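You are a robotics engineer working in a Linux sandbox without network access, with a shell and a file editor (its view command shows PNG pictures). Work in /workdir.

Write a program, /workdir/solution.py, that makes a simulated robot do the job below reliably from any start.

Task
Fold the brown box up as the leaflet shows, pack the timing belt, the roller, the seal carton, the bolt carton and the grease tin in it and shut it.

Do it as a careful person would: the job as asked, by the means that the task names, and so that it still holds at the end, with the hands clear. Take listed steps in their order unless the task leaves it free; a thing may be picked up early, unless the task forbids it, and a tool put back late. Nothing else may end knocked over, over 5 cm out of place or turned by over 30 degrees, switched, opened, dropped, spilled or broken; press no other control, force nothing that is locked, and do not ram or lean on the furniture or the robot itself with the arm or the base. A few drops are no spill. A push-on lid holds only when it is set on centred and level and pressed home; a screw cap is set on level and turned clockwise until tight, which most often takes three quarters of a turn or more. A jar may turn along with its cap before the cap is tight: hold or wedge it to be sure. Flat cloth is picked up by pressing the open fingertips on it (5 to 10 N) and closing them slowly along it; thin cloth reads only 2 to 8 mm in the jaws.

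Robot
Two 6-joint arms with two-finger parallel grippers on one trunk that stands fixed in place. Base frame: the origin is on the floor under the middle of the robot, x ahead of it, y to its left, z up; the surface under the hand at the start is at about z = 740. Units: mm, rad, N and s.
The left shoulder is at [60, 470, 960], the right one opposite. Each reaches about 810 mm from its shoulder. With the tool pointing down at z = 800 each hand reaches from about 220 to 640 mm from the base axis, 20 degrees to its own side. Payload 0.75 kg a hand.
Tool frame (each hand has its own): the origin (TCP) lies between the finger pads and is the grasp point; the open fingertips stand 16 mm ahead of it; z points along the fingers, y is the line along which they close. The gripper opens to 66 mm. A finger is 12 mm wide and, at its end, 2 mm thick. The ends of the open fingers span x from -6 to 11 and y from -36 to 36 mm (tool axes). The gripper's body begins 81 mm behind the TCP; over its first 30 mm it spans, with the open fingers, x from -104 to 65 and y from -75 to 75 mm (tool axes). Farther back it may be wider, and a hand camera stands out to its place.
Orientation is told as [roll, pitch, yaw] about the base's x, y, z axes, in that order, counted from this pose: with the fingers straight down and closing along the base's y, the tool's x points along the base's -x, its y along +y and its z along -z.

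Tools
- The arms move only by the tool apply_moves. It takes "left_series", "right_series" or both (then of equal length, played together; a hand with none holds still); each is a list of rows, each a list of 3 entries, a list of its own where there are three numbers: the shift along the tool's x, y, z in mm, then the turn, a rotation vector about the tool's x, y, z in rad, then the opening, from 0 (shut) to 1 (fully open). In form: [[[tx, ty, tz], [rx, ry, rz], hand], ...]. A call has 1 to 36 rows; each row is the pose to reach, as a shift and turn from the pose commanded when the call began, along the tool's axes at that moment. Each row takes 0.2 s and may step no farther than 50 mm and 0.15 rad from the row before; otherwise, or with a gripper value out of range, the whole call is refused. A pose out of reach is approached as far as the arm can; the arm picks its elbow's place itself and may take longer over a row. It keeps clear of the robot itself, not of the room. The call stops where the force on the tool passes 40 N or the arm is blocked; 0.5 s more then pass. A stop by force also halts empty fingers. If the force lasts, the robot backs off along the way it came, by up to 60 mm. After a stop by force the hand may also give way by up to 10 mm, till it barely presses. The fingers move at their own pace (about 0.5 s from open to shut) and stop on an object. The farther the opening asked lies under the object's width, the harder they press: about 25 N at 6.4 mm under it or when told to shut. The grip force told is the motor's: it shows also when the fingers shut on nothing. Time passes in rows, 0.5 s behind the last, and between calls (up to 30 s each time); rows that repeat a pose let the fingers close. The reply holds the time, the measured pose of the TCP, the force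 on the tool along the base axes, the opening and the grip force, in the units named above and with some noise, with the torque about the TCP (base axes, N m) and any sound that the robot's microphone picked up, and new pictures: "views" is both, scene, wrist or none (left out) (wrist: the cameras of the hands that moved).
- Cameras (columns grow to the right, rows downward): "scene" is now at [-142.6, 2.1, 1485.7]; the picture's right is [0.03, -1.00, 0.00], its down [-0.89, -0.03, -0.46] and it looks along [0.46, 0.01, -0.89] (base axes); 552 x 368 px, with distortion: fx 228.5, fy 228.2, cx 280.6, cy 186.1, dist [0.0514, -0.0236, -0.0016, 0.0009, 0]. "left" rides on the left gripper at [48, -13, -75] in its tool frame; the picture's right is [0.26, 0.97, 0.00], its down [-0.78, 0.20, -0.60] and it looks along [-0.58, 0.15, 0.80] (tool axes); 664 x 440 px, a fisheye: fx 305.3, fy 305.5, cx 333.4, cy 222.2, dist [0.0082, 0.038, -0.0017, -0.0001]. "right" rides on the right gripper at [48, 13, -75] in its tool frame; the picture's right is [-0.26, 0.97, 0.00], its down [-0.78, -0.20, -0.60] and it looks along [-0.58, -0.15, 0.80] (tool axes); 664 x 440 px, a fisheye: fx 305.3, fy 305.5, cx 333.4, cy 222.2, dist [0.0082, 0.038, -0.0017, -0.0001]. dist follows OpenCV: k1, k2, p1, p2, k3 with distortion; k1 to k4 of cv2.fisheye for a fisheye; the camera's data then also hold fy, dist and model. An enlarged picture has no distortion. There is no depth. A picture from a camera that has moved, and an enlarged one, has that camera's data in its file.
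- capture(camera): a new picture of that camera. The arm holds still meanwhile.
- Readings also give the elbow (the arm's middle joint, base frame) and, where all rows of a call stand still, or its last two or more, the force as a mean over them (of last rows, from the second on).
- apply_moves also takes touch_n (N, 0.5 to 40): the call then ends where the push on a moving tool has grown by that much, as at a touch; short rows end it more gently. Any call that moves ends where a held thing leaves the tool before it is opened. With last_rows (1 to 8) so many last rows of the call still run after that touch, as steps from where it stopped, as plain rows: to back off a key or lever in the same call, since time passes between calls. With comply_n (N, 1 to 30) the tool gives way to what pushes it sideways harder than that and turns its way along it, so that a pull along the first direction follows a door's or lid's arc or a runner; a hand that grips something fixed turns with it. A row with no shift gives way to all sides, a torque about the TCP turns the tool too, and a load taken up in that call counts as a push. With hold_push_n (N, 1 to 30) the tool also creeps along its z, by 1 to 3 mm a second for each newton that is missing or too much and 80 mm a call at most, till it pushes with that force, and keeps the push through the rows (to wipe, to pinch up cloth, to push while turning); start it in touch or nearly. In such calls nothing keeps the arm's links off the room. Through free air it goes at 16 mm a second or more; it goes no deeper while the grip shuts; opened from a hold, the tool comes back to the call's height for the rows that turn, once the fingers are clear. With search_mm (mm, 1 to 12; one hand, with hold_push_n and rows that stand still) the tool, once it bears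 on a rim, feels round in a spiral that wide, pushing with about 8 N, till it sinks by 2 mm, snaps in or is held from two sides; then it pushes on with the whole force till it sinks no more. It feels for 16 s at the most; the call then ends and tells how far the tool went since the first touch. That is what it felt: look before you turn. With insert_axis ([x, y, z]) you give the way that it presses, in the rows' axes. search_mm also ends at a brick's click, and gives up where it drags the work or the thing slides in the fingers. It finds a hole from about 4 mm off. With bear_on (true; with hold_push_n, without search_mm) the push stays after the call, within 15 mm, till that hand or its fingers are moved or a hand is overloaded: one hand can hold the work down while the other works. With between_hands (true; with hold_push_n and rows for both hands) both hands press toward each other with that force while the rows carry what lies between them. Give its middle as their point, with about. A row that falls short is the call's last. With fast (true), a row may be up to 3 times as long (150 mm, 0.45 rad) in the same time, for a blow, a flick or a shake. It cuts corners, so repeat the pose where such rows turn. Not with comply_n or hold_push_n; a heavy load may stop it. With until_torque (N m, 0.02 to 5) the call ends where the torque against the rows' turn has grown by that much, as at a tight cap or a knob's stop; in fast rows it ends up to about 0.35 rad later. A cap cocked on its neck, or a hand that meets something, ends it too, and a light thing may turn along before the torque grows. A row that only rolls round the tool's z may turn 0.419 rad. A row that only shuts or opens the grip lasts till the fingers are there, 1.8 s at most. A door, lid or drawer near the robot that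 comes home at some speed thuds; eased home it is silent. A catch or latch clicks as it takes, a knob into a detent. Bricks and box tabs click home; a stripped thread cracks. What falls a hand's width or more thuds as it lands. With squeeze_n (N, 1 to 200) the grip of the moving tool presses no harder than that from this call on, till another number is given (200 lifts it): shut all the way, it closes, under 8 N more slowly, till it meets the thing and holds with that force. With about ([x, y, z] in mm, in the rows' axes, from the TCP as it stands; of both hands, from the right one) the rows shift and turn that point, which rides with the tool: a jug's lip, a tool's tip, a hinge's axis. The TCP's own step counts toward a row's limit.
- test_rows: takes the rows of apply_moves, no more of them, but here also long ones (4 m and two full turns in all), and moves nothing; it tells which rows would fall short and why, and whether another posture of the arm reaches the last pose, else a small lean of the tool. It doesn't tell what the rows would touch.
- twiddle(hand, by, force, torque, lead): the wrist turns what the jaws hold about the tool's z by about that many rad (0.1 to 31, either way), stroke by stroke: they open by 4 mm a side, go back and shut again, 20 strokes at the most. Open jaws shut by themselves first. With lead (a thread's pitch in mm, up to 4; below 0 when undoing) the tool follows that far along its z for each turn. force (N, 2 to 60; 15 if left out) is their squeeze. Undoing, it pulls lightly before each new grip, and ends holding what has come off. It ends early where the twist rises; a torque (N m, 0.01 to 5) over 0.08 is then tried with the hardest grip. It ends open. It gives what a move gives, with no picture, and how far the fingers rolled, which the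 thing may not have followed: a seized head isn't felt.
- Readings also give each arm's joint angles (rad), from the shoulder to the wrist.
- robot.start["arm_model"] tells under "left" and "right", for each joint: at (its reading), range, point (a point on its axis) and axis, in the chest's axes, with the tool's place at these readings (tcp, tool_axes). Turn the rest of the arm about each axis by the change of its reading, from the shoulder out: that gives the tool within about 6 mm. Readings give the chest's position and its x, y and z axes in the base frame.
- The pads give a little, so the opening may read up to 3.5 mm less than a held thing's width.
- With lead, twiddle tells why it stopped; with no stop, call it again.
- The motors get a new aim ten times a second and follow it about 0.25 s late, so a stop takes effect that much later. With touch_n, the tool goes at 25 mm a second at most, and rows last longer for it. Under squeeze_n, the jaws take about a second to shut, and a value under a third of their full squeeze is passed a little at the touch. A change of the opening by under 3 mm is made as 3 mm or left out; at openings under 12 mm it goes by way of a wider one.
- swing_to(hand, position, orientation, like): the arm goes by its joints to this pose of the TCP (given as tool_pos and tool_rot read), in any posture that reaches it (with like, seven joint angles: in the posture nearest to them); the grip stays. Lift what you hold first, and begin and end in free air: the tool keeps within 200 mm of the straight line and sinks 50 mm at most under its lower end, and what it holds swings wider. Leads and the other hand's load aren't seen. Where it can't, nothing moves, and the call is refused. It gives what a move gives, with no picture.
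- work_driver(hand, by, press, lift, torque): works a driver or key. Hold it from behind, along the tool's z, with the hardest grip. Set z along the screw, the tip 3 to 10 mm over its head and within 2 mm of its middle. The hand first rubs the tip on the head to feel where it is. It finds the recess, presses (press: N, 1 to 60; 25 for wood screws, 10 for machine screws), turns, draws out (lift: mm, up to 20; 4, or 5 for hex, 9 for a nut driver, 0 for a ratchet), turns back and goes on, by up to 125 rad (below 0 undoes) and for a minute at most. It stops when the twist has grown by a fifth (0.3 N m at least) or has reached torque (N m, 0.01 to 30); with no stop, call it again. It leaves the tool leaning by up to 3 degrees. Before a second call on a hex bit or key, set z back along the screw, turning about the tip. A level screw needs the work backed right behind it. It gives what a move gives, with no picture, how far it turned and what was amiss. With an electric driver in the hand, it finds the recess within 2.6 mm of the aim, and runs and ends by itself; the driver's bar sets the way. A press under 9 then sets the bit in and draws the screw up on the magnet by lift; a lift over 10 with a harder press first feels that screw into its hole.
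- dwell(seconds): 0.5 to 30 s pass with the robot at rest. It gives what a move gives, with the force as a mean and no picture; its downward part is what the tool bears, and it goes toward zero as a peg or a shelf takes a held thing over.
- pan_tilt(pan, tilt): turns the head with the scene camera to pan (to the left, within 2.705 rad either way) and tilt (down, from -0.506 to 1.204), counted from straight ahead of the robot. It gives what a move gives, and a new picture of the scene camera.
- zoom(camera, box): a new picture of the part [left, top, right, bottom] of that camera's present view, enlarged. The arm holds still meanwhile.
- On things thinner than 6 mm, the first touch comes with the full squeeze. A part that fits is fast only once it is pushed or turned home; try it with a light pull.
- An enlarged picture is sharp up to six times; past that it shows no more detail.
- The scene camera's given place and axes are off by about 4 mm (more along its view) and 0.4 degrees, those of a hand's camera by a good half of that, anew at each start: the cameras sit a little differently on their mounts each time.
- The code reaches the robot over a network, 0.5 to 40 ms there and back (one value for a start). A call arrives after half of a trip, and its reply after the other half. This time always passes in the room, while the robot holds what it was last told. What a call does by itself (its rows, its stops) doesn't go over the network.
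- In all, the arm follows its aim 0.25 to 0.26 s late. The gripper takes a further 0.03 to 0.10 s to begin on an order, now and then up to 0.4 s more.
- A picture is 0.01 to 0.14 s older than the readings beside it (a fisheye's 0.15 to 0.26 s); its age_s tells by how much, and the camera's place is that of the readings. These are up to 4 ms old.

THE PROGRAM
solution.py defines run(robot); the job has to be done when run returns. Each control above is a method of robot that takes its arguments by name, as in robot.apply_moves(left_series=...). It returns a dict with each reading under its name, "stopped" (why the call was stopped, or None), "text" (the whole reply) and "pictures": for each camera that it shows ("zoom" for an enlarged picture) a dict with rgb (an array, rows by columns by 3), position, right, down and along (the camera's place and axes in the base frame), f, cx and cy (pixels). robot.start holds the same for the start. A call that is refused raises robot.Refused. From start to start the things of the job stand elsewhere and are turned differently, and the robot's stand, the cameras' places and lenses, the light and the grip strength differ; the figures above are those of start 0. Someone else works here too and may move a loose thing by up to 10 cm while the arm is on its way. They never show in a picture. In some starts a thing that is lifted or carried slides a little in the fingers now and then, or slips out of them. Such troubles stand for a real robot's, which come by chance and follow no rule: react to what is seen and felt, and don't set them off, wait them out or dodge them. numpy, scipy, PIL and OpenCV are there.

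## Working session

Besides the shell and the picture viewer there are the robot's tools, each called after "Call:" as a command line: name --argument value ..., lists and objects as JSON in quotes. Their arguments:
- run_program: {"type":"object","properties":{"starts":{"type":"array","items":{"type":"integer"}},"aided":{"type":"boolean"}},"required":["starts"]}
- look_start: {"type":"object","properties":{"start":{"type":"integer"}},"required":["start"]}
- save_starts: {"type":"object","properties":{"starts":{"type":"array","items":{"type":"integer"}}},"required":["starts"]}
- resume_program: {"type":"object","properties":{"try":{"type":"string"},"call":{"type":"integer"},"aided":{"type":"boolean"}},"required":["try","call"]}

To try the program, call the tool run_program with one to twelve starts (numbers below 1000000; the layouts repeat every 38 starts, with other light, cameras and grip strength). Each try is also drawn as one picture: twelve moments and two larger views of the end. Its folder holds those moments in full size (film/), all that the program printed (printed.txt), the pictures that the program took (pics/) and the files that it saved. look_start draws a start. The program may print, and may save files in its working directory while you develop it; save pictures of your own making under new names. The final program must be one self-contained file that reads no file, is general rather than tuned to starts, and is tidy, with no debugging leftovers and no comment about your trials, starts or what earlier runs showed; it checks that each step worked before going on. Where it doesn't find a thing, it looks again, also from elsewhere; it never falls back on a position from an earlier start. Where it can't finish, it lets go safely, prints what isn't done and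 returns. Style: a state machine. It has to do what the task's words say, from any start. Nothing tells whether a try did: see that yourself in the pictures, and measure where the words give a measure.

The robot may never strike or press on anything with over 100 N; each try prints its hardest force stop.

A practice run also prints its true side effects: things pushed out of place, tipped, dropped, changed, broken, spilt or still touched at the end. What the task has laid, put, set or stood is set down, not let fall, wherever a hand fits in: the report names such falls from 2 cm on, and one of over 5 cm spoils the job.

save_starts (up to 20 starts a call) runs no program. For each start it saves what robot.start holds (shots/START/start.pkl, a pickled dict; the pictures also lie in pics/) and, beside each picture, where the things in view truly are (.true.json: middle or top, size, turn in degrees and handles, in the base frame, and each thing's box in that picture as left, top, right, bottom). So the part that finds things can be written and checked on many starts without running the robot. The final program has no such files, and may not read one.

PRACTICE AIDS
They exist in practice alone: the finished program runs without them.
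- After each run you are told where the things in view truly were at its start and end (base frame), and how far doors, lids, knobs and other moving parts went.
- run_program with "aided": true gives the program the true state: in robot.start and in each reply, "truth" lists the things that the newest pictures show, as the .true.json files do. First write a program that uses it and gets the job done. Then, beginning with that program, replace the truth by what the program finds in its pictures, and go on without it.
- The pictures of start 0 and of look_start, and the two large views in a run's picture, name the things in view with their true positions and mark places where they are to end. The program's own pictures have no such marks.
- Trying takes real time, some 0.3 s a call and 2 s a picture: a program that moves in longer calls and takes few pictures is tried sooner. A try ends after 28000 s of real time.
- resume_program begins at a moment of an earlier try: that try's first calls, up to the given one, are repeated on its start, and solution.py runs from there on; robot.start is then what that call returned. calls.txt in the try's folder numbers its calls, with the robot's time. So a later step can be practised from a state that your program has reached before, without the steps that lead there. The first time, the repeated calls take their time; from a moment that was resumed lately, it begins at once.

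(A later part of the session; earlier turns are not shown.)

```bash
cd /workdir; sed -n 1,300p src/p5_skills.py
```

```text
# ------------------------------------------------------------------------------------------- using the hands

class Hands:
    """Moves that every step needs."""

    def __init__(self, body, bench):
        self.body, self.bench = body, bench
        self.left, self.right = body.arms

    def easiest(self, arm, options, ways, liking=lambda option: 0):
        """The option whose ways the arm takes with the most room to spare."""
        solids = self.bench.solids()
        ease, option = max(((arm.ease(ways(option), solids) + liking(option), option) for option in options),
                           key=lambda entry: entry[0])
        if ease < -0.5:
            raise Trouble(f'the {arm.name} hand cannot get to its work')
        return option

    def approach(self, arm, way, finger=0, height=70):
        """Go to a pose from straight above."""
        above = Way(np.r_[way.tip[:2], max(way.tip[2], TABLE + height)], way.axes, way.opening)
        arm.travel(above, self.bench.solids(box=True), finger)
        if way.tip[2] < above.tip[2]:
            arm.move(way, finger=finger)

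    def lift_off(self, arm, height=80, opening=None):
        """Stop pushing, then rise."""
        tip, opening = arm.tip(), arm.row.opening if opening is None else opening
        arm.move(Way(tip, arm.axes, opening), Way(np.r_[tip[:2], max(tip[2], TABLE + height)], arm.axes, opening),
                 squeeze_n=200)

    def park(self, *arms):
        for arm in arms or self.body.arms:
            rest = Way(np.array([280, -arm.sign * 500, 1020]), FINGERS_DOWN, OPEN)
            if np.linalg.norm(arm.tip() - rest.tip) > 30:
                arm.travel(rest, self.bench.solids(box=self.bench.box is not None))

    def withdraw(self, arm):
        """Let go of whatever the hand touches and back it out of the work."""
        opening = min(OPEN, arm.width + 12) if arm.width > 1.5 else 0
        arm.load = arm.load[:0]
        tip, back = arm.tip(), -arm.axes[:, 2]
        out = Way(tip + back * max(20, (TABLE + 90 - tip[2]) / max(back[2], 0.5)), arm.axes, opening)
        if arm.solve(out) is not None and tip[2] < TABLE + 220:
            arm.move(Way(tip, arm.axes, opening, rows=3), out, squeeze_n=200)
        else:
            self.lift_off(arm, 90, opening)

    def hold(self, arm, y, closing, lean, opening, force):
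        """Pin the blank to the table with both fingertips at Y = y, the wrist leaning along Y."""
        box = self.bench.box
        way = Way(box.at(0, y, 4 + 5 * abs(np.sin(np.radians(lean)))), box.tool(closing, lean * EY), opening)
        self.approach(arm, way._replace(tip=way.tip + 10 * UP))
        arm.move(way._replace(push=-force * UP), step=5)
        if arm.tip()[2] > way.tip[2] + 8:
            raise Trouble(f'the {arm.name} hand came down on something')

    def peer(self, arm, y, *loose, height=90):
        """Measure the box with this hand's camera above its middle line. Notices if the box has moved away."""
        box = self.bench.box

        def ways(option):
            side, lean = option
            return [Way(box.at(0, y, height), box.tool(side * EX, -side * lean * EY), OPEN)]

        def near(option):
            q = arm.solve(ways(option)[0])
            return 0 if q is None else -0.1 * np.abs(q - arm.row.joints).max() + 0.002 * option[1]

        arm.travel(ways(self.easiest(arm, product((1, -1), (15, 0, -15)), ways, liking=near))[0],
                   self.bench.solids(box=True))
        self.bench.look(*loose, arm=arm)
        if np.linalg.norm(self.bench.box.origin - box.origin) > 20:
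            raise Trouble('the box has been moved')
        return self.bench.box.angles

    def drag(self, goal):
        """Slide the blank over the table with the fingertips of both hands."""
        box, force, ends = self.bench.box, 20, {}
        for arm, y in (self.right, -25), (self.left, 235):
            def ways(option):
                x, closing, lean = option
                return [Way(pose.at(x, y, 4), pose.tool(closing * EY, -lean * EX), OPEN) for pose in (box, goal)]

            options = product((-40, 0, 40), (1, -1), (0, 15))
            ends[arm] = ways(self.easiest(arm, options, ways, liking=lambda o: -0.002 * (abs(o[0]) + o[2])))
            self.approach(arm, ends[arm][0]._replace(tip=ends[arm][0].tip + 10 * UP))
        self.body.play({arm: arm.line([start._replace(push=-force * UP)], step=5) for arm, (start, _) in ends.items()})
        if any(arm.tip()[2] > TABLE + 14 for arm in ends):
            raise Trouble('a hand came down on something')
        targets = {arm: arm.tip() + 1.1 * (end.tip - start.tip) for arm, (start, end) in ends.items()}
        for harder in (1, 1.15, 1.3):
            rest = {arm: (targets[arm] - arm.tip()) * (1, 1, 0) for arm in ends}
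            distance = max(map(np.linalg.norm, rest.values()))
            if distance < 3:
                break
            plans = {}
            for arm, (_, end) in ends.items():
                push = force * (0.5 * harder * rest[arm] / max(np.linalg.norm(rest[arm]), 4) - UP)
                plans[arm] = arm.line([Way(targets[arm] - rest[arm], arm.axes, OPEN, push, 2),
                                       Way(targets[arm], end.axes, OPEN, push, int(distance / 8) + 2)])
            self.body.play(plans)
        self.body.play({arm: arm.line([Way(arm.tip(), arm.axes, OPEN, -force * UP, 2), Way(arm.tip(), arm.axes, OPEN, rows=3),
                                       Way(arm.tip() + 70 * UP, arm.axes, OPEN)]) for arm in ends})
        self.bench.box = goal.changed(angles=box.angles)


# A flap that lies flat at first: a point on its crease, the way in from there, its length, the wrist's lean,
# the crease's stiffness in N m per rad, how far below the flap's edge the finger pushes, how far it is overfolded.
Flap = namedtuple('Flap', 'name hinge inward length lean stiffness depth overfold')


class Folding(Hands):
    """Ways of bending the card."""

    def finger_for(self, arm, ways):
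        """Which finger (1 or -1) goes on the inner side; the camera is best on the hand's low side."""
        return self.easiest(arm, (1, -1), ways, liking=lambda inner: -0.01 * np.sign(ways(inner)[0].axes[2, 0]))

    def pinch(self, arm, flap, angle, inset=10, farthest=45):
        """Press one finger down inside the crease, close the other on the flap's edge and roll the edge up."""
        box = self.bench.box
        anchor, press = box.at(*(flap.hinge + inset * flap.inward)) + 4 * UP, -25 * UP

        def edge(bend):
            c, s = heading(bend)
            return np.array([inset + flap.length * c + 1.5 * s, flap.length * s - 1.5 * c - 1.5])

        def way(inner, tilt, width, under=0):
            axes = rotation(np.cross(UP, box.axes @ flap.inward) * np.radians(tilt)) @ box.tool(inner * flap.inward, flap.lean)
            return Way(anchor - inner * axes[:, 1] * under / 2, axes, width - under, press)

        def middle(way, inner):
            return way._replace(tip=way.tip - inner * way.axes[:, 1] * way.opening / 2)

        inner = self.finger_for(arm, lambda side: [middle(way(side, tilt, 55), side) for tilt in (-2, 20, 45)])
        wide = way(inner, -1.8, min(OPEN, inset + flap.length + 8))
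        self.approach(arm, Way(anchor + 9 * UP, wide.axes, wide.opening), inner, height=60)
        arm.move(wide._replace(push=-3 * UP), wide, finger=inner, step=5)
        up_finger = edge(angle) @ heading(88.2)
        width = edge(angle) @ heading(-1.8) - 0.087 * up_finger
        arm.move(way(inner, -1.8, width), way(inner, -1.8, width - 3, 6), finger=inner, squeeze_n=11)
        up_finger, stroke = up_finger if angle > 5 else -1, []
        for bend in np.arange(angle + 5, 150, 5):
            out, up = edge(bend)
            lifted = np.degrees(np.arctan2(up, out) - np.arcsin(up_finger / np.hypot(out, up)))
            if lifted <= farthest:
                tilt, reached = lifted, bend
                stroke.append(way(inner, tilt, edge(bend) @ heading(tilt) - 0.087 * up_finger - 3, 6))
        arm.move(*stroke, finger=inner)
        arm.move(way(inner, tilt, OPEN), finger=inner, squeeze_n=200)
        back = way(inner, tilt / 2, OPEN)
        arm.move(back, back._replace(push=ZERO), Way(anchor + 50 * UP, back.axes, OPEN), finger=inner)
        return max(angle, spring_back(reached))

    def sweep(self, arm, flap, start, top):
        """Push a flap that already stands up a little round its crease with one finger, as far as `top`."""
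        box = self.bench.box
        hinge, inward = box.at(*flap.hinge[:2], CARD / 2), box.axes @ flap.inward
        bent, bias = start / 0.68 + 15, np.zeros(3)

        def directions(angle):
            c, s = heading(angle)
            return UP * s - inward * c, UP * c + inward * s

        def way(inner, angle):
            along, normal = directions(angle)
            depth = max(np.interp(angle, (25, 70), (0, flap.depth)), min(start / 3, 6))
            tip = hinge + flap.length * along - 1.5 * normal - depth * directions(max(angle, 85))[0]
            force = 1000 * flap.stiffness * spring(angle, bent) / (flap.length - depth * (angle > 85))
            force += np.interp(angle, (133, 145, 160), (0, 5, 8)) * ('side' in flap.name)
            return Way(tip + bias, box.tool(inner * flap.inward, flap.lean), OPEN,
                       force * normal - along * np.interp(angle, (30, 65), (8, 0)))

        inner = self.finger_for(arm, lambda side: [
            way(side, angle)._replace(tip=way(side, angle).tip + 33 * inward) for angle in (start, 90, top)])
        first = way(inner, start)
        outside_flap = Way(first.tip - 9 * inward, first.axes, OPEN, rows=2)
        self.approach(arm, Way(outside_flap.tip + 8 * UP, first.axes, OPEN), -inner)
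        arm.move(outside_flap, first._replace(push=first.push / 2, rows=3), first._replace(rows=2), finger=-inner)
        angle = start
        for goal in (30, 60, 90, top - 30, top - 12, top - 4, top, top, top):
            if angle <= goal <= top:
                arm.move(*(way(inner, a) for a in np.linspace(angle, goal, int((goal - angle) / 6) + 2)[1:]), finger=-inner)
                angle = goal
                if angle >= 60:
                    error, (along, normal) = way(inner, angle).tip - bias - arm.tip(-inner), directions(angle)
                    bias += 0.9 * normal * (error @ normal) + 0.3 * along * (error @ along) * (angle >= 90)
        arm.wait(2)
        rest, bent = max(start, spring_back(top)), max(bent, top)
        for goal in np.linspace(top, rest, 3)[1:]:
            bias *= 0.3
            arm.move(*(way(inner, a) for a in np.linspace(angle, goal, 6)[1:]), finger=-inner)
            angle = goal
        clear = way(inner, rest).tip - 12 * inward
        arm.move(Way(clear, first.axes, OPEN), Way(clear + 50 * UP, first.axes, OPEN), finger=-inner)
        return rest

    def raise_flap(self, arm, flap, least, viewpoint, carried=()):
        """Bend a flap until it rests at `least` or more. `carried` are creases that may bend along with it."""
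        top = flap.overfold
        for _ in range(7):
            angle = self.peer(arm, viewpoint, flap.name, *carried)[flap.name]
            if angle >= least:
                return
            if angle < 24:
                angle = self.pinch(arm, flap, angle * (angle > 4))
            else:
                angle, top = self.sweep(arm, flap, angle, top), min(top + 3, flap.overfold + 8)
            self.bench.expect(**{flap.name: angle})
        raise Trouble(f'the {flap.name} does not stay up')

    def turn_ear(self, arm, side, row, start, top):
        """Push an ear (at X = side, Y = row, each 1 or -1) in round its upright crease with one finger."""
        box, finger, bias, bent = self.bench.box, -side * row, np.zeros(3), start / 0.68 + 15
        root = box.at(side * 103, row * EAR_Y, 17)

        def directions(angle):
            c, s = heading(angle)
            return box.axes @ (-side * s, row * c, 0), box.axes @ (-side * c, -row * s, 0)

        def way(angle, lean):
            (along, normal), (c, s) = directions(angle), heading(angle)
            tip = root + 45 * along - (1.5 + 4.2 * abs(s) + 2 * max(0, -c)) * normal - np.interp(angle, (40, 140), (0, 4)) * UP
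            return Way(tip + bias, box.tool(-row * EX, row * lean * EY), OPEN, normal * 130 * spring(angle, bent) / 45)

        def between_fingers(lean):
            return [way(a, lean)._replace(tip=way(a, lean).tip - side * 33 * box.axes[:, 0]) for a in (start, 60, top)]

        lean = self.easiest(arm, (27, 35, 42, 48), between_fingers, liking=lambda lean: -0.015 * lean)
        beside = Way(way(start, lean).tip - 20 * directions(start)[1], way(start, lean).axes, OPEN)
        self.approach(arm, beside, finger)
        bias += beside.tip - arm.tip(finger)
        angle = start - 4
        arm.move(way(angle, lean), finger=finger)
        for goal in (0, 30, 70, top - 38, top - 18, top - 6, top):
            if goal > angle:
                arm.move(*(way(a, lean) for a in np.linspace(angle, goal, int((goal - angle) / 9) + 2)[1:]), finger=finger)
                angle, along, error = goal, directions(goal)[0], way(goal, lean).tip - bias - arm.tip(finger)
                bias += 0.8 * error - 0.5 * along * (error @ along)
        arm.wait(2)
        rest, bent = spring_back(top), top
        for goal in (top - 25, rest - 13):
            bias *= 0.3
            arm.move(*(way(a, lean) for a in np.linspace(angle, goal, 5)[1:]), finger=finger)
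            angle = goal
        arm.move(Way(way(angle, lean).tip - 65 * beside.axes[:, 2], beside.axes, OPEN), finger=finger)
        return rest

    def roll_front(self, arm, x):
        """Lift the inner wall's edge and roll the front wall up and over the ears; ends squeezing both walls."""
        box, bias = self.bench.box, np.zeros(3)
        bend = box.angles['wall top'] + box.angles['inner wall']

        def way(angles, lean, opening, depth, force, forward):
            turns = np.cumsum(angles)
            end = (-HALF_Y, 1.5) + (heading(turns).T * (-1, 1)).T @ (WALL, WALL_TOP, INNER_WALL)
            normal = heading(turns[2])[::-1]
            back = heading(max(turns[2], 113 - lean) if turns[2] < 100 else turns[2]) * (-1, 1)
            y, z = end - 1.5 * normal - depth * back - (np.interp(turns[2], (150, 200), (2, 0)), 0)
            return Way(box.at(x, y, max(z, 3)) + bias, box.tool(EY, -lean * EY), opening,
                       box.axes @ np.r_[0, force * normal + (forward, 0)])

        first = way((0, bend / 2, bend / 2), 46, 0, 9, 0, 2)
        self.approach(arm, Way(first.tip - 12 * box.axes[:, 1], first.axes, 0), 1, height=60)
        arm.move(first, way((10, bend / 2 + 3, bend / 2 + 3), 46, 0, 8, 1, 2), finger=1, step=8)
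        for *stage, trim in FRONT_ROLL:
            arm.move(way(*stage), finger=1, step=8, turn=0.06)
            bias += trim * (way(*stage).tip - bias - arm.tip(1))
        arm.move(Way(box.at(x, -84.5, 20), box.tool(EY), 0, rows=8), finger=1, squeeze_n=8)

    def press(self, arm, way, forces):
        """Come down on a point and push on it harder and harder."""
        self.approach(arm, way._replace(tip=way.tip + 10 * UP), height=80)
        sideways = arm.settle(way.tip + 10 * UP) * (1, 1, 0)
        for force in forces:
            arm.move(way._replace(push=sideways - force * UP, rows=3))
        arm.move(way._replace(rows=3), way._replace(tip=way.tip + 30 * UP))

    def lift_lid(self, arm):
        """Take the lid by its near wing and bend it up, so that a finger fits under it."""
        box = self.bench.box

        def way(bend, opening=0):
            return Way(box.at(-WING_X, *lid_point(0.56 * bend, 0.44 * bend, 125, 20.5)), box.tool(-EX, -0.25 * bend * EY),
                       opening, UP * (bend > 0))

        self.approach(arm, way(0, 26))
        arm.settle(way(0).tip)
        arm.move(way(0)._replace(rows=7), squeeze_n=12)
        arm.move(*map(way, np.arange(7.5, 76, 7.5)))
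        arm.wait(1)
        arm.move(*(way(bend)._replace(push=ZERO) for bend in (65, 55, 45, 35)))
        self.lift_off(arm, 200, 26)

    def peg(self, back, lid, along, lean, force=0):
        """The shut fingertips behind the lid, this far along it; their flank bears on its edge while it is low."""
        box, flank = self.bench.box, 102 - lean
        point = lid_point(back, lid, along, -6)
        if flank > back + lid:
```

```bash
cd /workdir; sed -n 300,560p src/p5_skills.py
```

```text
        if flank > back + lid:
            point = lid_point(back, lid, LID, -6) - (LID - along) * heading(flank)
        return Way(box.at(0, *point), box.tool(-EX, lean * EY), 0, box.axes @ np.r_[0, force * heading(back + lid + 90)])

    def swing_lid(self, arm):
        """Push the lid up and over the box from behind, until it stands some 20 degrees open."""
        box = self.bench.box
        back, lid = box.angles['back wall'], box.angles['lid']
        first = self.peg(back, lid, 150, 48)
        arm.travel(Way(first.tip + 60 * box.axes[:, 1], first.axes, 0), self.bench.solids(box=True))
        arm.move(first, *(self.peg(*stage) for stage in LID_SWING if sum(stage[:2]) > back + lid + 5), step=15)
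        self.bench.expect(back_wall=90, lid=70)

    def tuck_flap(self, arm, backstop):
        """With one finger on the lid and one on the flap, bend the flap in and steer it down behind the front wall."""
        box, opening, trim = self.bench.box, 48, np.zeros(3)

        def on_flap(lid, flap, radius=28):
            return lid_point(90, lid, LID, 0) + radius * heading(90 + lid + flap) + 2 * heading(lid + flap)

        def way(lid, front, forward=0, down=1):
            along = [lid_point(90, lid, s, -2.5) for s in np.arange(100, LID, 0.25)]
            rear = min(along, key=lambda p: abs(np.linalg.norm(p - front) - opening) + 1000 * (p[0] < front[0]))
            lean = np.degrees(np.arctan2(*(rear - front)[::-1]))
            return Way(box.at(0, *rear), box.tool(EY, -lean * EY), opening, trim + box.axes @ (0, forward, -down))

        first = way(72, on_flap(72, min(48, box.angles['flap'] - 6)))
        arm.travel(Way(first.tip + 50 * UP, first.axes, opening), self.bench.solids(box=True), 1)
        arm.move(Way(first.tip + 12 * UP, first.axes, opening), finger=1)
        trim += arm.settle(first.tip + 12 * UP, 1)
        arm.move(first._replace(push=trim - UP), finger=1, step=5)

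        stop = Way(box.at(0, 104, 38), box.tool(-EX, 45 * EY), 0)
        backstop.move(Way(backstop.tip() + 10 * UP, stop.axes, 0), stop._replace(tip=box.at(0, 108, 75)), stop)
        push, stop = backstop.settle(stop.tip), stop._replace(tip=box.at(0, 97.5, 38))
        backstop.move(stop._replace(push=push - box.axes[:, 1], rows=3), stop._replace(push=-2.5 * box.axes[:, 1], rows=2))

        stages = [(72, on_flap(72, 60), 2), (72, on_flap(72, 80), 2), (72, on_flap(72, 103), 2),
                  (76, on_flap(76, 103, 26), 2), (80, (-79, 60), 2), (83, (-85, 59)), (87, (-89, 56), 0, 2),
                  (90, (-89, 52), 0, 4), (90, (-89, 52), 0, 6)]
        for stage in stages:
            arm.move(way(*stage), finger=1, step=5, turn=0.04)
            trim += (way(*stage).tip - arm.tip(1)) / (4, 4, 2.5)
        arm.shift(80 * UP)
        backstop.move(Way(backstop.tip() + box.axes @ (0, 30, 10), stop.axes, 0), step=5)
        self.bench.expect(back_wall=90, lid=90, flap=90)


# The front wall's, its top's and the inner wall's angles; the wrist's lean; the opening; how far behind the edge
# the finger pushes; the push on the card and the push toward the box; the share of the error that is taken up.
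FRONT_ROLL = (
    ((24, 15, 22), 46, 0, 8, 2, 2, 0.7),
    ((45, 17, 24), 44, 20, 8, 3, 0, 0),
    ((60, 20, 25), 42, 50, 8, 3, 0, 0.7),
    ((70, 26, 27), 40, 66, 8, 3, 0, 0.7),
    ((75, 36, 33), 35, 66, 8, 3, 0, 0.7),
    ((78, 50, 44), 28, 66, 8, 4, 0, 0),
    ((80, 64, 54), 17, 58, 8, 5, 0, 0),
    ((83, 75, 63), 10, 44, 9, 5, 0, 0),
    ((86, 84, 73), 5, 27, 10, 4, 2, 0),
    ((90, 90, 90), 0, 5, 12, 0, 3, 0),
)
# The back wall's and the lid's angles, how far along the lid the fingertips are, the wrist's lean, the push.
LID_SWING = ((28, 10, 150, 48, 1), (47, 13, 150, 48, 1), (62, 14, 150, 48, 1), (76, 14, 140, 48, 1),
             (90, 16, 130, 45, 1), (90, 35, 120, 42, 1), (90, 48, 115, 42, 1), (90, 58, 100, 44, 1),
             (90, 70, 70, 48, 2))


def lid_point(back, lid, along, inside):
    """Y and height of a point `along` the lid from its crease and `inside` it."""
    return (HALF_Y, 1.5) + WALL * heading(back) + along * heading(back + lid) + inside * heading(back + lid + 90)


# How an item is held: the angle between the closing line and the item's length, and the lean about that line.
Grip = namedtuple('Grip', 'across lean')
# What folding needs free, as corners in the box frame: the blank with room for fingers, and for the front roll.
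ELBOW_ROOM = (((-178, -215), (178, 330)), ((-110, 0), (110, 385)), ((0, -350), (90, 0)))
BLANK = (((-155, -150), (155, 310)), ((-105, -200), (105, 358)))


def intrudes(item, box, areas, margin=0):
    flat = np.array([box.local(np.r_[point, TABLE])[:2] for point in (*item.outline(), item.foot[:2])])
    return any(np.all((flat > np.subtract(low, margin)) & (flat < np.add(high, margin)), axis=1).any() for low, high in areas)


class Carrying(Hands):
    """Picking the items up and setting them down."""

    @staticmethod
    def grasp(item, grip, opening=OPEN):
        closing = np.r_[heading(np.degrees(item.turn) + grip.across), 0]
        axes = rotation(closing * np.radians(grip.lean)) @ tool_axes(closing)
        return Way(item.foot + 14 * UP - 4 * axes[:, 2] / axes[2, 2], axes, opening)

    def rate(self, arm, item, grip, opening, furniture, things):
        """How well the arm gets at an item with this grip: 1 is with ease, 0 is only just."""
        way = self.grasp(item, grip, opening)
        ease = arm.ease([way._replace(tip=way.tip + 80 * UP), way], furniture)
        if ease > 0:
            ease += min(0, things.distance(arm.spheres(arm.solve(way), opening)) - (4 if opening == OPEN else -1)) / 6
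        return ease

    def plan(self, item, goals):
        """The best arm, grip and goal for taking an item to one of these goals, and their rating."""
        bench, best = self.bench, (0, None, None, None)
        furniture = Solids(bench.furniture)
        things = Solids([*bench.box.solids()[1:], *(other.solid() for other in bench.items.values() if other is not item)])
        step = {'round': 30, 'square': 90}.get(item.kind.shape, 180)
        for arm, across, lean in product(self.body.arms, range(90, 450, step), (0, 10, -10, 20, -20, 30, -30, 40, -40)):
            grip, cost = Grip(across, lean), 0.005 * abs(lean)
            rating = self.rate(arm, item, grip, OPEN, furniture, things) if 1 - cost > best[0] else 0
            for rank, goal in goals(grip) if rating - cost > best[0] else ():
                both = min(rating, self.rate(arm, goal, grip, item.kind.size[1] + 8, furniture, things)) - cost - rank
                if both > best[0]:
                    best = both, arm, grip, goal
        return best

    def slots(self, item):
        """The item at its place in the box, held across one of the box's axes."""
        box = self.bench.box
        closing = np.degrees(box.place[2]) + 90 * item.kind.closing[1]
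        foot = box.at(*item.kind.slot, CARD)
        return lambda grip: [(0, Item(item.name, foot, np.radians(closing + flip - grip.across))) for flip in (0, 180)]

    def free_spot(self, item, boxes):
        """Whether an item would stand on bare table there, clear of other items and of the box at all these places."""
        plan = self.bench.floor_plan
        cells = np.int32((item.outline(-18) - plan.ground[0, 0, :2]) / plan.step)
        if not np.all((cells >= 0) & (cells < plan.marked.shape)) or not plan.marked[tuple(cells.T)].all():
            return False
        return (all(Solids([other.solid()]).distance(item.spheres()) > 35
                    for other in self.bench.items.values() if other.name != item.name)
                and not any(intrudes(item, box, BLANK, 12) for box in boxes)
                and not intrudes(item, boxes[-1], ELBOW_ROOM, 25))

    def parking(self, item, boxes):
        """The item at a few free places on its own side of the table, the handy ones first."""
        side = np.sign(item.foot[1] - boxes[-1].place[1])
        handy = (item.foot + 2 * np.array([400, side * 430, TABLE])) / 3
        feet = grid((260, 150 if side > 0 else -620), (700, 620 if side > 0 else -150), 20).reshape(-1, 3)
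        spots = []
        for foot in sorted(feet, key=lambda foot: np.linalg.norm(foot - handy)):
            if len(spots) < 12 and all(np.linalg.norm(foot - spot.foot) > 50 for spot in spots):
                turned = (Item(item.name, foot, turn) for turn in np.radians((0, 90, 180, 270)))
                spots += [spot for spot in turned if self.free_spot(spot, boxes)]
        return lambda grip: [(np.linalg.norm(spot.foot - handy) / 1000, spot) for spot in spots]

    def pick(self, arm, item, grip):
        """Look at the item once more from close by, take it and lift it. Returns where it was."""
        bench, way = self.bench, self.grasp(item, grip)
        arm.travel(way._replace(tip=way.tip + 75 * unit(UP - way.axes[:, 2])), bench.solids(box=True))
        if not bench.spot(bench.wrist(arm), [item.name]):
            raise Trouble(f'the {item.name} is not where it was')
        seen, period = bench.items[item.name], {'round': 1e-3, 'square': np.pi / 2}.get(item.kind.shape, np.pi)
        seen.turn += period * round((item.turn - seen.turn) / period)
        if np.linalg.norm(seen.foot - item.foot) > 15 or abs(seen.turn - item.turn) > 0.2:
            raise Trouble(f'the {item.name} has been moved')
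        way = self.grasp(seen, grip)
        arm.move(way._replace(tip=way.tip + 32 * UP))
        arm.move(way._replace(push=arm.settle(way.tip + 32 * UP)), step=10)
        if np.linalg.norm(arm.tip() - way.tip) > 10:
            raise Trouble(f'the fingers came down on the {item.name}')
        arm.move(Way(way.tip, way.axes, 0, arm.settle(way.tip), 4), squeeze_n=200)
        if not -7 < arm.width - item.kind.size[1] < 4:
            raise Trouble(f'the {item.name} is not in the fingers')
        place, axes = arm.forward(arm.row.joints)[:2]
        arm.load = np.c_[(seen.spheres()[:, :3] - place) @ axes, seen.spheres()[:, 3]]
        del bench.items[item.name]
        return seen

    def set_down(self, arm, goal, grip, height):
        """Carry the held item to its goal, lower it till it bears and let go."""
        way = self.grasp(goal, grip, 0)
        arm.travel(way._replace(tip=way.tip + height * UP), self.bench.solids(box=True), margin=min(15, height / 2))
        if not -7 < arm.width - goal.kind.size[1] < 6:
            arm.load = arm.load[:0]
            raise Trouble(f'the {goal.name} slipped out of the fingers')
        for level in (height - 15, 8):
            arm.move(Way(way.tip + level * UP, way.axes, 0, arm.row.push), step=10)
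            push = arm.settle(way.tip + level * UP)
        arm.move(Way(way.tip, way.axes, 0, push - 3 * UP, 4))
        self.bench.items[goal.name], arm.load = goal, arm.load[:0]
        tip, opening = arm.tip(), min(OPEN, arm.width + 9)
        arm.move(Way(tip, way.axes, opening, push, 4), Way(tip + 75 * UP, way.axes, opening, push))

    def carry(self, item, arm, grip, goal):
        """Take an item to its goal; if that fails with the item still held, put it back."""
        source = self.pick(arm, item, grip)
        height = 72 if self.bench.in_box(source) or self.bench.in_box(goal) else 40
        try:
            arm.shift(height * UP)
            self.set_down(arm, goal, grip, height)
        except Trouble:
            if len(arm.load) and arm.width > item.kind.size[1] - 7:
                arm.shift(max(0, TABLE + 90 - arm.tip()[2]) * UP)
                self.set_down(arm, source, grip, height)
            raise

    def tug(self, item, boxes):
        """Slide an item that can't be gripped where it is to a better place, the fingertips on its top."""
        arm, best = self.left if item.foot[1] > boxes[-1].place[1] else self.right, (0, None)
        inward = unit((arm.shoulder - item.foot) * (1, 1, 0))
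        for direction, length in product(range(0, 360, 30), (50, 90)):
            step = length * np.r_[heading(direction), 0]
            if all(Solids([thing]).distance(Item(item.name, item.foot + share * step + 5 * UP, item.turn).spheres()) > -2
                   for thing in [*self.bench.furniture, *self.bench.box.solids()] for share in (0.5, 1)):
                moved = Item(item.name, item.foot + step, item.turn)
                gain = 200 + step @ inward + 300 * self.free_spot(moved, boxes)
                best = max(best, (gain, step), key=lambda entry: entry[0])
        if best[1] is None:
            raise Trouble(f'the {item.name} cannot be reached')

        def ways(option):
            axes = tool_axes(option[0] * np.cross(UP, inward), option[1] * inward)
            top = item.foot + (item.kind.size[2] + 5 * np.sin(np.radians(option[1]))) * UP
            return [Way(top, axes, 12), Way(top + best[1], axes, 12)]

        start, end = ways(self.easiest(arm, product((1, -1), (0, 20, 35, 50)), ways, lambda option: -0.005 * option[1]))
        self.approach(arm, start._replace(tip=start.tip + 10 * UP))
        push = arm.settle(start.tip + 10 * UP) - 6 * UP
        arm.move(start._replace(push=push), end._replace(push=push + 2 * unit(best[1])), step=6)
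        self.lift_off(arm)
        item.foot += best[1]

    def locate(self, name):
        """Find an item afresh: from the head, else with the hands' cameras from several places."""
        if not self.bench.find_items([name]):
            return self.bench.items[name]
        for arm, (x, y) in product(self.body.arms, ((330, 400), (520, 400), (330, 200), (500, 200), (380, 60))):
            way = Way(np.array([x, -arm.sign * y, TABLE + 170]), tool_axes(EY, -20 * EX), OPEN)
            way = way._replace(axes=tool_axes(-EY, 5 * EX)) if x < 400 else way
            if arm.ease([way], self.bench.solids(box=True)) > 0.3:
                arm.travel(way, self.bench.solids(box=True))
                found = self.bench.spot(self.bench.wrist(arm), [name])
                self.park(arm)
                if found:
                    return self.bench.items[name]
        self.bench.items.pop(name, None)
        raise Trouble(f'the {name} cannot be found')

    def put_aside(self, item, boxes):
        rating, *how = self.plan(item, self.parking(item, boxes))
        if rating > 0.1:
            self.carry(item, *how)
        else:
            self.tug(item, boxes)
        self.park()
```

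Call:
run_program --starts '[3,5,13,19]' --aided true

```text
start 3: the program ran to its end; ended at 4 s after 4 calls; force stops 0; side effects: none; picture: runs/071_start3/film.png
truly, at the start (base frame, mm): brown box middle [471.0, -46.0, 741.0], turned -5.0 degrees; timing belt middle [647.0, -276.0, 753.0], turned -160.0 degrees; brown box inside top [471.0, -44.0, 743.0], turned -5.0 degrees; roller middle [495.0, -353.0, 753.0], turned -121.0 degrees; seal carton middle [696.0, 361.0, 751.0], turned 65.0 degrees; bolt carton middle [570.0, 406.0, 752.0], turned -100.0 degrees; grease tin middle [358.0, 323.0, 752.0], turned 149.0 degrees; brown box left front ear middle [336.0, -152.0, 741.0], turned to -0.0 degrees (shut 90.0, open 0.0); brown box left side middle [346.0, -35.0, 741.0], turned to 0.0 degrees (shut 90.0, open 0.0); brown box left back ear middle [355.0, 80.0, 741.0], turned to 0.0 degrees (shut 90.0, open 0.0); brown box left lid wing middle [375.0, 193.0, 741.0], turned to 0.0 degrees (shut 90.0, open 0.0); brown box front wall middle [461.0, -161.0, 741.0], turned to -0.0 degrees (shut 90.0, open 0.0); brown box wall top middle [459.0, -188.0, 741.0], turned to -0.0 degrees (shut 90.0, open 0.0); brown box inner wall middle [456.0, -215.0, 741.0], turned to 0.0 degrees (shut 90.0, open 0.0); brown box back wall middle [480.0, 70.0, 741.0], turned to -0.0 degrees (shut 90.0, open 0.0); brown box lid middle [490.0, 180.0, 741.0], turned to 0.0 degrees (shut 90.0, open 0.0)
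truly, at the end (base frame, mm): brown box middle [471.0, -46.0, 741.0], turned -5.0 degrees; timing belt middle [647.0, -276.0, 753.0], turned -160.0 degrees; brown box inside top [471.0, -44.0, 743.0], turned -5.0 degrees; roller middle [495.0, -353.0, 753.0], turned -121.0 degrees; seal carton middle [696.0, 361.0, 751.0], turned 65.0 degrees; bolt carton middle [570.0, 406.0, 752.0], turned -100.0 degrees; grease tin middle [358.0, 323.0, 752.0], turned 149.0 degrees; brown box left front ear middle [336.0, -152.0, 741.0], turned to -0.0 degrees (shut 90.0, open 0.0); brown box left side middle [346.0, -35.0, 741.0], turned to 0.0 degrees (shut 90.0, open 0.0); brown box left back ear middle [355.0, 80.0, 741.0], turned to 0.0 degrees (shut 90.0, open 0.0); brown box left lid wing middle [375.0, 193.0, 741.0], turned to 0.0 degrees (shut 90.0, open 0.0); brown box front wall middle [461.0, -161.0, 741.0], turned to -0.0 degrees (shut 90.0, open 0.0); brown box wall top middle [459.0, -188.0, 741.0], turned to -0.0 degrees (shut 90.0, open 0.0); brown box inner wall middle [456.0, -215.0, 741.0], turned to 0.0 degrees (shut 90.0, open 0.0); brown box back wall middle [480.0, 70.0, 741.0], turned to -0.0 degrees (shut 90.0, open 0.0); brown box lid middle [490.0, 180.0, 741.0], turned to 0.0 degrees (shut 90.0, open 0.0)
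truly, parts that move: brown box left front ear turns from 90 (shut) to 0 (open) degrees: -0 at the start, -0 to -0 on the way, -0 at the end; brown box left side turns from 90 (shut) to 0 (open) degrees: 0 at the start, 0 to 0 on the way, 0 at the end; brown box left back ear turns from 90 (shut) to 0 (open) degrees: 0 at the start, 0 to 0 on the way, 0 at the end; brown box left lid wing turns from 90 (shut) to 0 (open) degrees: 0 at the start, 0 to 0 on the way, 0 at the end; brown box front wall turns from 90 (shut) to 0 (open) degrees: -0 at the start, -0 to -0 on the way, -0 at the end; brown box wall top turns from 90 (shut) to 0 (open) degrees: -0 at the start, -0 to -0 on the way, -0 at the end; brown box inner wall turns from 90 (shut) to 0 (open) degrees: 0 at the start, 0 to 0 on the way, 0 at the end; brown box back wall turns from 90 (shut) to 0 (open) degrees: -0 at the start, -0 to -0 on the way, -0 at the end

start 5: the program ran to its end; ended at 4 s after 4 calls; force stops 0; side effects: none; picture: runs/071_start5/film.png
truly, at the start (base frame, mm): brown box middle [308.0, -122.0, 741.0], turned 1.0 degrees; timing belt middle [408.0, -385.0, 753.0], turned -127.0 degrees; brown box inside top [308.0, -120.0, 743.0], turned 1.0 degrees; roller middle [512.0, -302.0, 753.0], turned -93.0 degrees; seal carton middle [299.0, 355.0, 751.0], turned -32.0 degrees; bolt carton middle [604.0, 267.0, 752.0], turned -135.0 degrees; grease tin middle [457.0, 260.0, 752.0], turned -174.0 degrees; brown box front wall middle [309.0, -238.0, 741.0], turned to -0.0 degrees (shut 90.0, open 0.0); brown box lid middle [304.0, 104.0, 741.0], turned to 0.0 degrees (shut 90.0, open 0.0); brown box right front ear middle [435.0, -238.0, 741.0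], turned to -0.0 degrees (shut 90.0, open 0.0); brown box lid flap middle [303.0, 210.0, 741.0], turned to 0.0 degrees (shut 90.0, open 0.0); brown box wall top middle [310.0, -265.0, 741.0], turned to -0.0 degrees (shut 90.0, open 0.0); brown box right side middle [433.0, -120.0, 741.0], turned to 0.0 degrees (shut 90.0, open 0.0); brown box inner wall middle [310.0, -292.0, 741.0], turned to 0.0 degrees (shut 90.0, open 0.0); brown box right lid wing middle [420.0, 109.0, 741.0], turned to 0.0 degrees (shut 90.0, open 0.0); brown box left lid wing middle [188.0, 106.0, 741.0], turned to 0.0 degrees (shut 90.0, open 0.0)
truly, at the end (base frame, mm): brown box middle [308.0, -122.0, 741.0], turned 1.0 degrees; timing belt middle [408.0, -385.0, 753.0], turned -127.0 degrees; brown box inside top [308.0, -120.0, 743.0], turned 1.0 degrees; roller middle [512.0, -302.0, 753.0], turned -93.0 degrees; seal carton middle [299.0, 355.0, 751.0], turned -32.0 degrees; bolt carton middle [604.0, 267.0, 752.0], turned -135.0 degrees; grease tin middle [457.0, 260.0, 752.0], turned -174.0 degrees; brown box lid middle [304.0, 104.0, 741.0], turned to 0.0 degrees (shut 90.0, open 0.0); brown box front wall middle [309.0, -238.0, 741.0], turned to -0.0 degrees (shut 90.0, open 0.0); brown box right front ear middle [435.0, -238.0, 741.0], turned to -0.0 degrees (shut 90.0, open 0.0); brown box lid flap middle [303.0, 210.0, 741.0], turned to 0.0 degrees (shut 90.0, open 0.0); brown box wall top middle [310.0, -265.0, 741.0], turned to -0.0 degrees (shut 90.0, open 0.0); brown box right side middle [433.0, -120.0, 741.0], turned to 0.0 degrees (shut 90.0, open 0.0); brown box right lid wing middle [420.0, 109.0, 741.0], turned to 0.0 degrees (shut 90.0, open 0.0); brown box inner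 wall middle [310.0, -292.0, 741.0], turned to 0.0 degrees (shut 90.0, open 0.0); brown box left lid wing middle [188.0, 106.0, 741.0], turned to 0.0 degrees (shut 90.0, open 0.0)
truly, parts that move: brown box front wall turns from 90 (shut) to 0 (open) degrees: -0 at the start, -0 to -0 on the way, -0 at the end; brown box lid turns from 90 (shut) to 0 (open) degrees: 0 at the start, 0 to 0 on the way, 0 at the end; brown box right front ear turns from 90 (shut) to 0 (open) degrees: -0 at the start, -0 to -0 on the way, -0 at the end; brown box lid flap turns from 90 (shut) to 0 (open) degrees: 0 at the start, 0 to 0 on the way, 0 at the end; brown box wall top turns from 90 (shut) to 0 (open) degrees: -0 at the start, -0 to -0 on the way, -0 at the end; brown box right side turns from 90 (shut) to 0 (open) degrees: 0 at the start, 0 to 0 on the way, 0 at the end; brown box inner wall turns from 90 (shut) to 0 (open) degrees: 0 at the start, 0 to 0 on the way, 0 at the end; brown box right lid wing turns from 90 (shut) to 0 (open) degrees: 0 at the start, 0 to 0 on the way, 0 at the end

start 13: the program ran to its end; ended at 4 s after 4 calls; force stops 0; side effects: none; picture: runs/071_start13/film.png
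truly, at the start (base frame, mm): brown box middle [442.0, -35.0, 741.0], turned 11.0 degrees; timing belt middle [571.0, -476.0, 753.0], turned 46.0 degrees; brown box inside top [442.0, -34.0, 743.0], turned 11.0 degrees; roller middle [442.0, -368.0, 753.0], turned -108.0 degrees; seal carton middle [327.0, 390.0, 751.0], turned -64.0 degrees; bolt carton middle [462.0, 466.0, 752.0], turned 13.0 degrees; grease tin middle [612.0, 274.0, 752.0], turned -44.0 degrees; brown box left lid wing middle [284.0, 167.0, 741.0], turned to 0.0 degrees (shut 90.0, open 0.0); brown box lid middle [398.0, 187.0, 741.0], turned to 0.0 degrees (shut 90.0, open 0.0); brown box left back ear middle [296.0, 53.0, 741.0], turned to 0.0 degrees (shut 90.0, open 0.0); brown box back wall middle [419.0, 78.0, 741.0], turned to -0.0 degrees (shut 90.0, open 0.0); brown box left side middle [319.0, -60.0, 741.0], turned to 0.0 degrees (shut 90.0, open 0.0); brown box lid flap middle [377.0, 291.0, 741.0], turned to 0.0 degrees (shut 90.0, open 0.0); brown box left front ear middle [342.0, -175.0, 741.0], turned to -0.0 degrees (shut 90.0, open 0.0); brown box right lid wing middle [511.0, 212.0, 741.0], turned to 0.0 degrees (shut 90.0, open 0.0); brown box right back ear middle [543.0, 102.0, 741.0], turned to 0.0 degrees (shut 90.0, open 0.0)
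truly, at the end (base frame, mm): brown box middle [442.0, -35.0, 741.0], turned 11.0 degrees; timing belt middle [571.0, -476.0, 753.0], turned 46.0 degrees; brown box inside top [442.0, -34.0, 743.0], turned 11.0 degrees; roller middle [442.0, -368.0, 753.0], turned -108.0 degrees; seal carton middle [327.0, 390.0, 751.0], turned -64.0 degrees; bolt carton middle [462.0, 466.0, 752.0], turned 13.0 degrees; grease tin middle [612.0, 274.0, 752.0], turned -44.0 degrees; brown box left lid wing middle [284.0, 167.0, 741.0], turned to 0.0 degrees (shut 90.0, open 0.0); brown box lid middle [398.0, 187.0, 741.0], turned to 0.0 degrees (shut 90.0, open 0.0); brown box left back ear middle [296.0, 53.0, 741.0], turned to 0.0 degrees (shut 90.0, open 0.0); brown box back wall middle [419.0, 78.0, 741.0], turned to -0.0 degrees (shut 90.0, open 0.0); brown box left side middle [319.0, -60.0, 741.0], turned to 0.0 degrees (shut 90.0, open 0.0); brown box lid flap middle [377.0, 291.0, 741.0], turned to 0.0 degrees (shut 90.0, open 0.0); brown box left front ear middle [342.0, -175.0, 741.0], turned to -0.0 degrees (shut 90.0, open 0.0); brown box right lid wing middle [511.0, 212.0, 741.0], turned to 0.0 degrees (shut 90.0, open 0.0); brown box right back ear middle [543.0, 102.0, 741.0], turned to 0.0 degrees (shut 90.0, open 0.0)
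truly, parts that move: brown box left lid wing turns from 90 (shut) to 0 (open) degrees: 0 at the start, 0 to 0 on the way, 0 at the end; brown box lid turns from 90 (shut) to 0 (open) degrees: 0 at the start, 0 to 0 on the way, 0 at the end; brown box left back ear turns from 90 (shut) to 0 (open) degrees: 0 at the start, 0 to 0 on the way, 0 at the end; brown box back wall turns from 90 (shut) to 0 (open) degrees: -0 at the start, -0 to -0 on the way, -0 at the end; brown box left side turns from 90 (shut) to 0 (open) degrees: 0 at the start, 0 to 0 on the way, 0 at the end; brown box lid flap turns from 90 (shut) to 0 (open) degrees: 0 at the start, 0 to 0 on the way, 0 at the end; brown box left front ear turns from 90 (shut) to 0 (open) degrees: -0 at the start, -0 to -0 on the way, -0 at the end; brown box right lid wing turns from 90 (shut) to 0 (open) degrees: 0 at the start, 0 to 0 on the way, 0 at the end

start 19: the program ran to its end; ended at 27 s after 28 calls; force stops 0; side effects: none; picture: runs/071_start19/film.png
truly, at the start (base frame, mm): brown box middle [328.0, -68.0, 741.0], turned 25.0 degrees; timing belt middle [494.0, -430.0, 753.0], turned -20.0 degrees; brown box inside top [327.0, -67.0, 743.0], turned 25.0 degrees; roller middle [358.0, -466.0, 753.0], turned -18.0 degrees; seal carton middle [400.0, 382.0, 751.0], turned 116.0 degrees; bolt carton middle [617.0, 185.0, 752.0], turned -31.0 degrees; grease tin middle [496.0, 230.0, 752.0], turned 154.0 degrees; brown box front wall middle [377.0, -173.0, 741.0], turned to -0.0 degrees (shut 90.0, open 0.0); brown box right back ear middle [393.0, 89.0, 741.0], turned to 0.0 degrees (shut 90.0, open 0.0); brown box wall top middle [388.0, -198.0, 741.0], turned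 to -0.0 degrees (shut 90.0, open 0.0); brown box inner wall middle [400.0, -222.0, 741.0], turned to -0.0 degrees (shut 90.0, open 0.0); brown box right lid wing middle [336.0, 189.0, 741.0], turned to 0.0 degrees (shut 90.0, open 0.0); brown box back wall middle [279.0, 37.0, 741.0], turned to -0.0 degrees (shut 90.0, open 0.0); brown box lid middle [232.0, 137.0, 741.0], turned to -0.0 degrees (shut 90.0, open 0.0); brown box right front ear middle [491.0, -122.0, 741.0], turned to -0.0 degrees (shut 90.0, open 0.0); brown box left front ear middle [264.0, -228.0, 741.0], turned to -0.0 degrees (shut 90.0, open 0.0)
truly, at the end (base frame, mm): brown box middle [328.0, -68.0, 741.0], turned 25.0 degrees; timing belt middle [494.0, -430.0, 753.0], turned -20.0 degrees; brown box inside top [327.0, -67.0, 743.0], turned 25.0 degrees; roller middle [358.0, -466.0, 753.0], turned -18.0 degrees; seal carton middle [400.0, 382.0, 751.0], turned 116.0 degrees; bolt carton middle [617.0, 185.0, 752.0], turned -31.0 degrees; grease tin middle [496.0, 230.0, 752.0], turned 154.0 degrees; brown box front wall middle [377.0, -173.0, 741.0], turned to -0.0 degrees (shut 90.0, open 0.0); brown box wall top middle [388.0, -198.0, 741.0], turned to -0.0 degrees (shut 90.0, open 0.0); brown box inner wall middle [400.0, -222.0, 741.0], turned to -0.0 degrees (shut 90.0, open 0.0); brown box right back ear middle [393.0, 89.0, 741.0], turned to 0.0 degrees (shut 90.0, open 0.0); brown box right lid wing middle [336.0, 189.0, 741.0], turned to 0.0 degrees (shut 90.0, open 0.0); brown box right front ear middle [491.0, -122.0, 741.0], turned to -0.0 degrees (shut 90.0, open 0.0); brown box back wall middle [279.0, 37.0, 741.0], turned to -0.0 degrees (shut 90.0, open 0.0); brown box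 lid middle [232.0, 137.0, 741.0], turned to -0.0 degrees (shut 90.0, open 0.0); brown box left front ear middle [264.0, -228.0, 741.0], turned to -0.0 degrees (shut 90.0, open 0.0)
truly, parts that move: brown box front wall turns from 90 (shut) to 0 (open) degrees: -0 at the start, -0 to -0 on the way, -0 at the end; brown box right back ear turns from 90 (shut) to 0 (open) degrees: 0 at the start, 0 to 0 on the way, 0 at the end; brown box wall top turns from 90 (shut) to 0 (open) degrees: -0 at the start, -0 to -0 on the way, -0 at the end; brown box inner wall turns from 90 (shut) to 0 (open) degrees: -0 at the start, -0 to -0 on the way, -0 at the end; brown box right lid wing turns from 90 (shut) to 0 (open) degrees: 0 at the start, 0 to 0 on the way, 0 at the end; brown box back wall turns from 90 (shut) to 0 (open) degrees: -0 at the start, -0 to -0 on the way, -0 at the end; brown box lid turns from 90 (shut) to 0 (open) degrees: -0 at the start, -0 to -0 on the way, -0 at the end; brown box right front ear turns from 90 (shut) to 0 (open) degrees: -0 at the start, -0 to -0 on the way, -0 at the end
```

```bash
cd /workdir; for d in runs/071_*; do echo $d; grep -v '^ *$' $d/printed.txt | cut -c1-200; done
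```

```text
runs/071_start13
== survey the table @call 1 t=1
Failed to survey the table: no free way for the left hand.
Failed to clear the hands: no free way for the left hand.
Failed to clear the hands: no free way for the left hand.
Failed to clear the hands: no free way for the left hand.
== survey the table @call 2 t=2
Failed to survey the table: no free way for the left hand.
Failed to clear the hands: no free way for the left hand.
Failed to clear the hands: no free way for the left hand.
Failed to clear the hands: no free way for the left hand.
== survey the table @call 3 t=3
Failed to survey the table: no free way for the left hand.
Failed to clear the hands: no free way for the left hand.
Failed to clear the hands: no free way for the left hand.
Failed to clear the hands: no free way for the left hand.
== survey the table @call 4 t=4
Failed to survey the table: no free way for the left hand.
Failed to clear the hands: no free way for the left hand.
Failed to clear the hands: no free way for the left hand.
Failed to clear the hands: no free way for the left hand.
Not done: survey the table, calibrate the arms, raise the far side, raise the near side, fold the near back ear in, fold the near front ear in, fold the far back ear in, fold the far front ear in, ben
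final 
runs/071_start19
== survey the table @call 1 t=1
Failed to survey the table: no free way for the left hand.
Failed to clear the hands: no free way for the left hand.
Failed to clear the hands: no free way for the left hand.
Failed to clear the hands: no free way for the left hand.
== survey the table @call 8 t=8
Failed to survey the table: no free way for the left hand.
Failed to clear the hands: no free way for the left hand.
Failed to clear the hands: no free way for the left hand.
Failed to clear the hands: no free way for the left hand.
== survey the table @call 15 t=14
Failed to survey the table: no free way for the left hand.
Failed to clear the hands: no free way for the left hand.
Failed to clear the hands: no free way for the left hand.
Failed to clear the hands: no free way for the left hand.
== survey the table @call 22 t=21
Failed to survey the table: no free way for the left hand.
Failed to clear the hands: no free way for the left hand.
Failed to clear the hands: no free way for the left hand.
Failed to clear the hands: no free way for the left hand.
Not done: survey the table, calibrate the arms, raise the far side, raise the near side, fold the near back ear in, fold the near front ear in, fold the far back ear in, fold the far front ear in, ben
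final 
runs/071_start3
== survey the table @call 1 t=1
Failed to survey the table: no free way for the left hand.
Failed to clear the hands: no free way for the left hand.
Failed to clear the hands: no free way for the left hand.
Failed to clear the hands: no free way for the left hand.
== survey the table @call 2 t=2
Failed to survey the table: no free way for the left hand.
Failed to clear the hands: no free way for the left hand.
Failed to clear the hands: no free way for the left hand.
Failed to clear the hands: no free way for the left hand.
== survey the table @call 3 t=3
Failed to survey the table: no free way for the left hand.
Failed to clear the hands: no free way for the left hand.
Failed to clear the hands: no free way for the left hand.
Failed to clear the hands: no free way for the left hand.
== survey the table @call 4 t=4
Failed to survey the table: no free way for the left hand.
Failed to clear the hands: no free way for the left hand.
Failed to clear the hands: no free way for the left hand.
Failed to clear the hands: no free way for the left hand.
Not done: survey the table, calibrate the arms, raise the far side, raise the near side, fold the near back ear in, fold the near front ear in, fold the far back ear in, fold the far front ear in, ben
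final 
runs/071_start5
== survey the table @call 1 t=1
Failed to survey the table: no free way for the left hand.
Failed to clear the hands: no free way for the left hand.
Failed to clear the hands: no free way for the left hand.
Failed to clear the hands: no free way for the left hand.
== survey the table @call 2 t=2
Failed to survey the table: no free way for the left hand.
Failed to clear the hands: no free way for the left hand.
Failed to clear the hands: no free way for the left hand.
Failed to clear the hands: no free way for the left hand.
== survey the table @call 3 t=3
Failed to survey the table: no free way for the left hand.
Failed to clear the hands: no free way for the left hand.
Failed to clear the hands: no free way for the left hand.
Failed to clear the hands: no free way for the left hand.
== survey the table @call 4 t=4
Failed to survey the table: no free way for the left hand.
Failed to clear the hands: no free way for the left hand.
Failed to clear the hands: no free way for the left hand.
Failed to clear the hands: no free way for the left hand.
Not done: survey the table, calibrate the arms, raise the far side, raise the near side, fold the near back ear in, fold the near front ear in, fold the far back ear in, fold the far front ear in, ben
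final 
```

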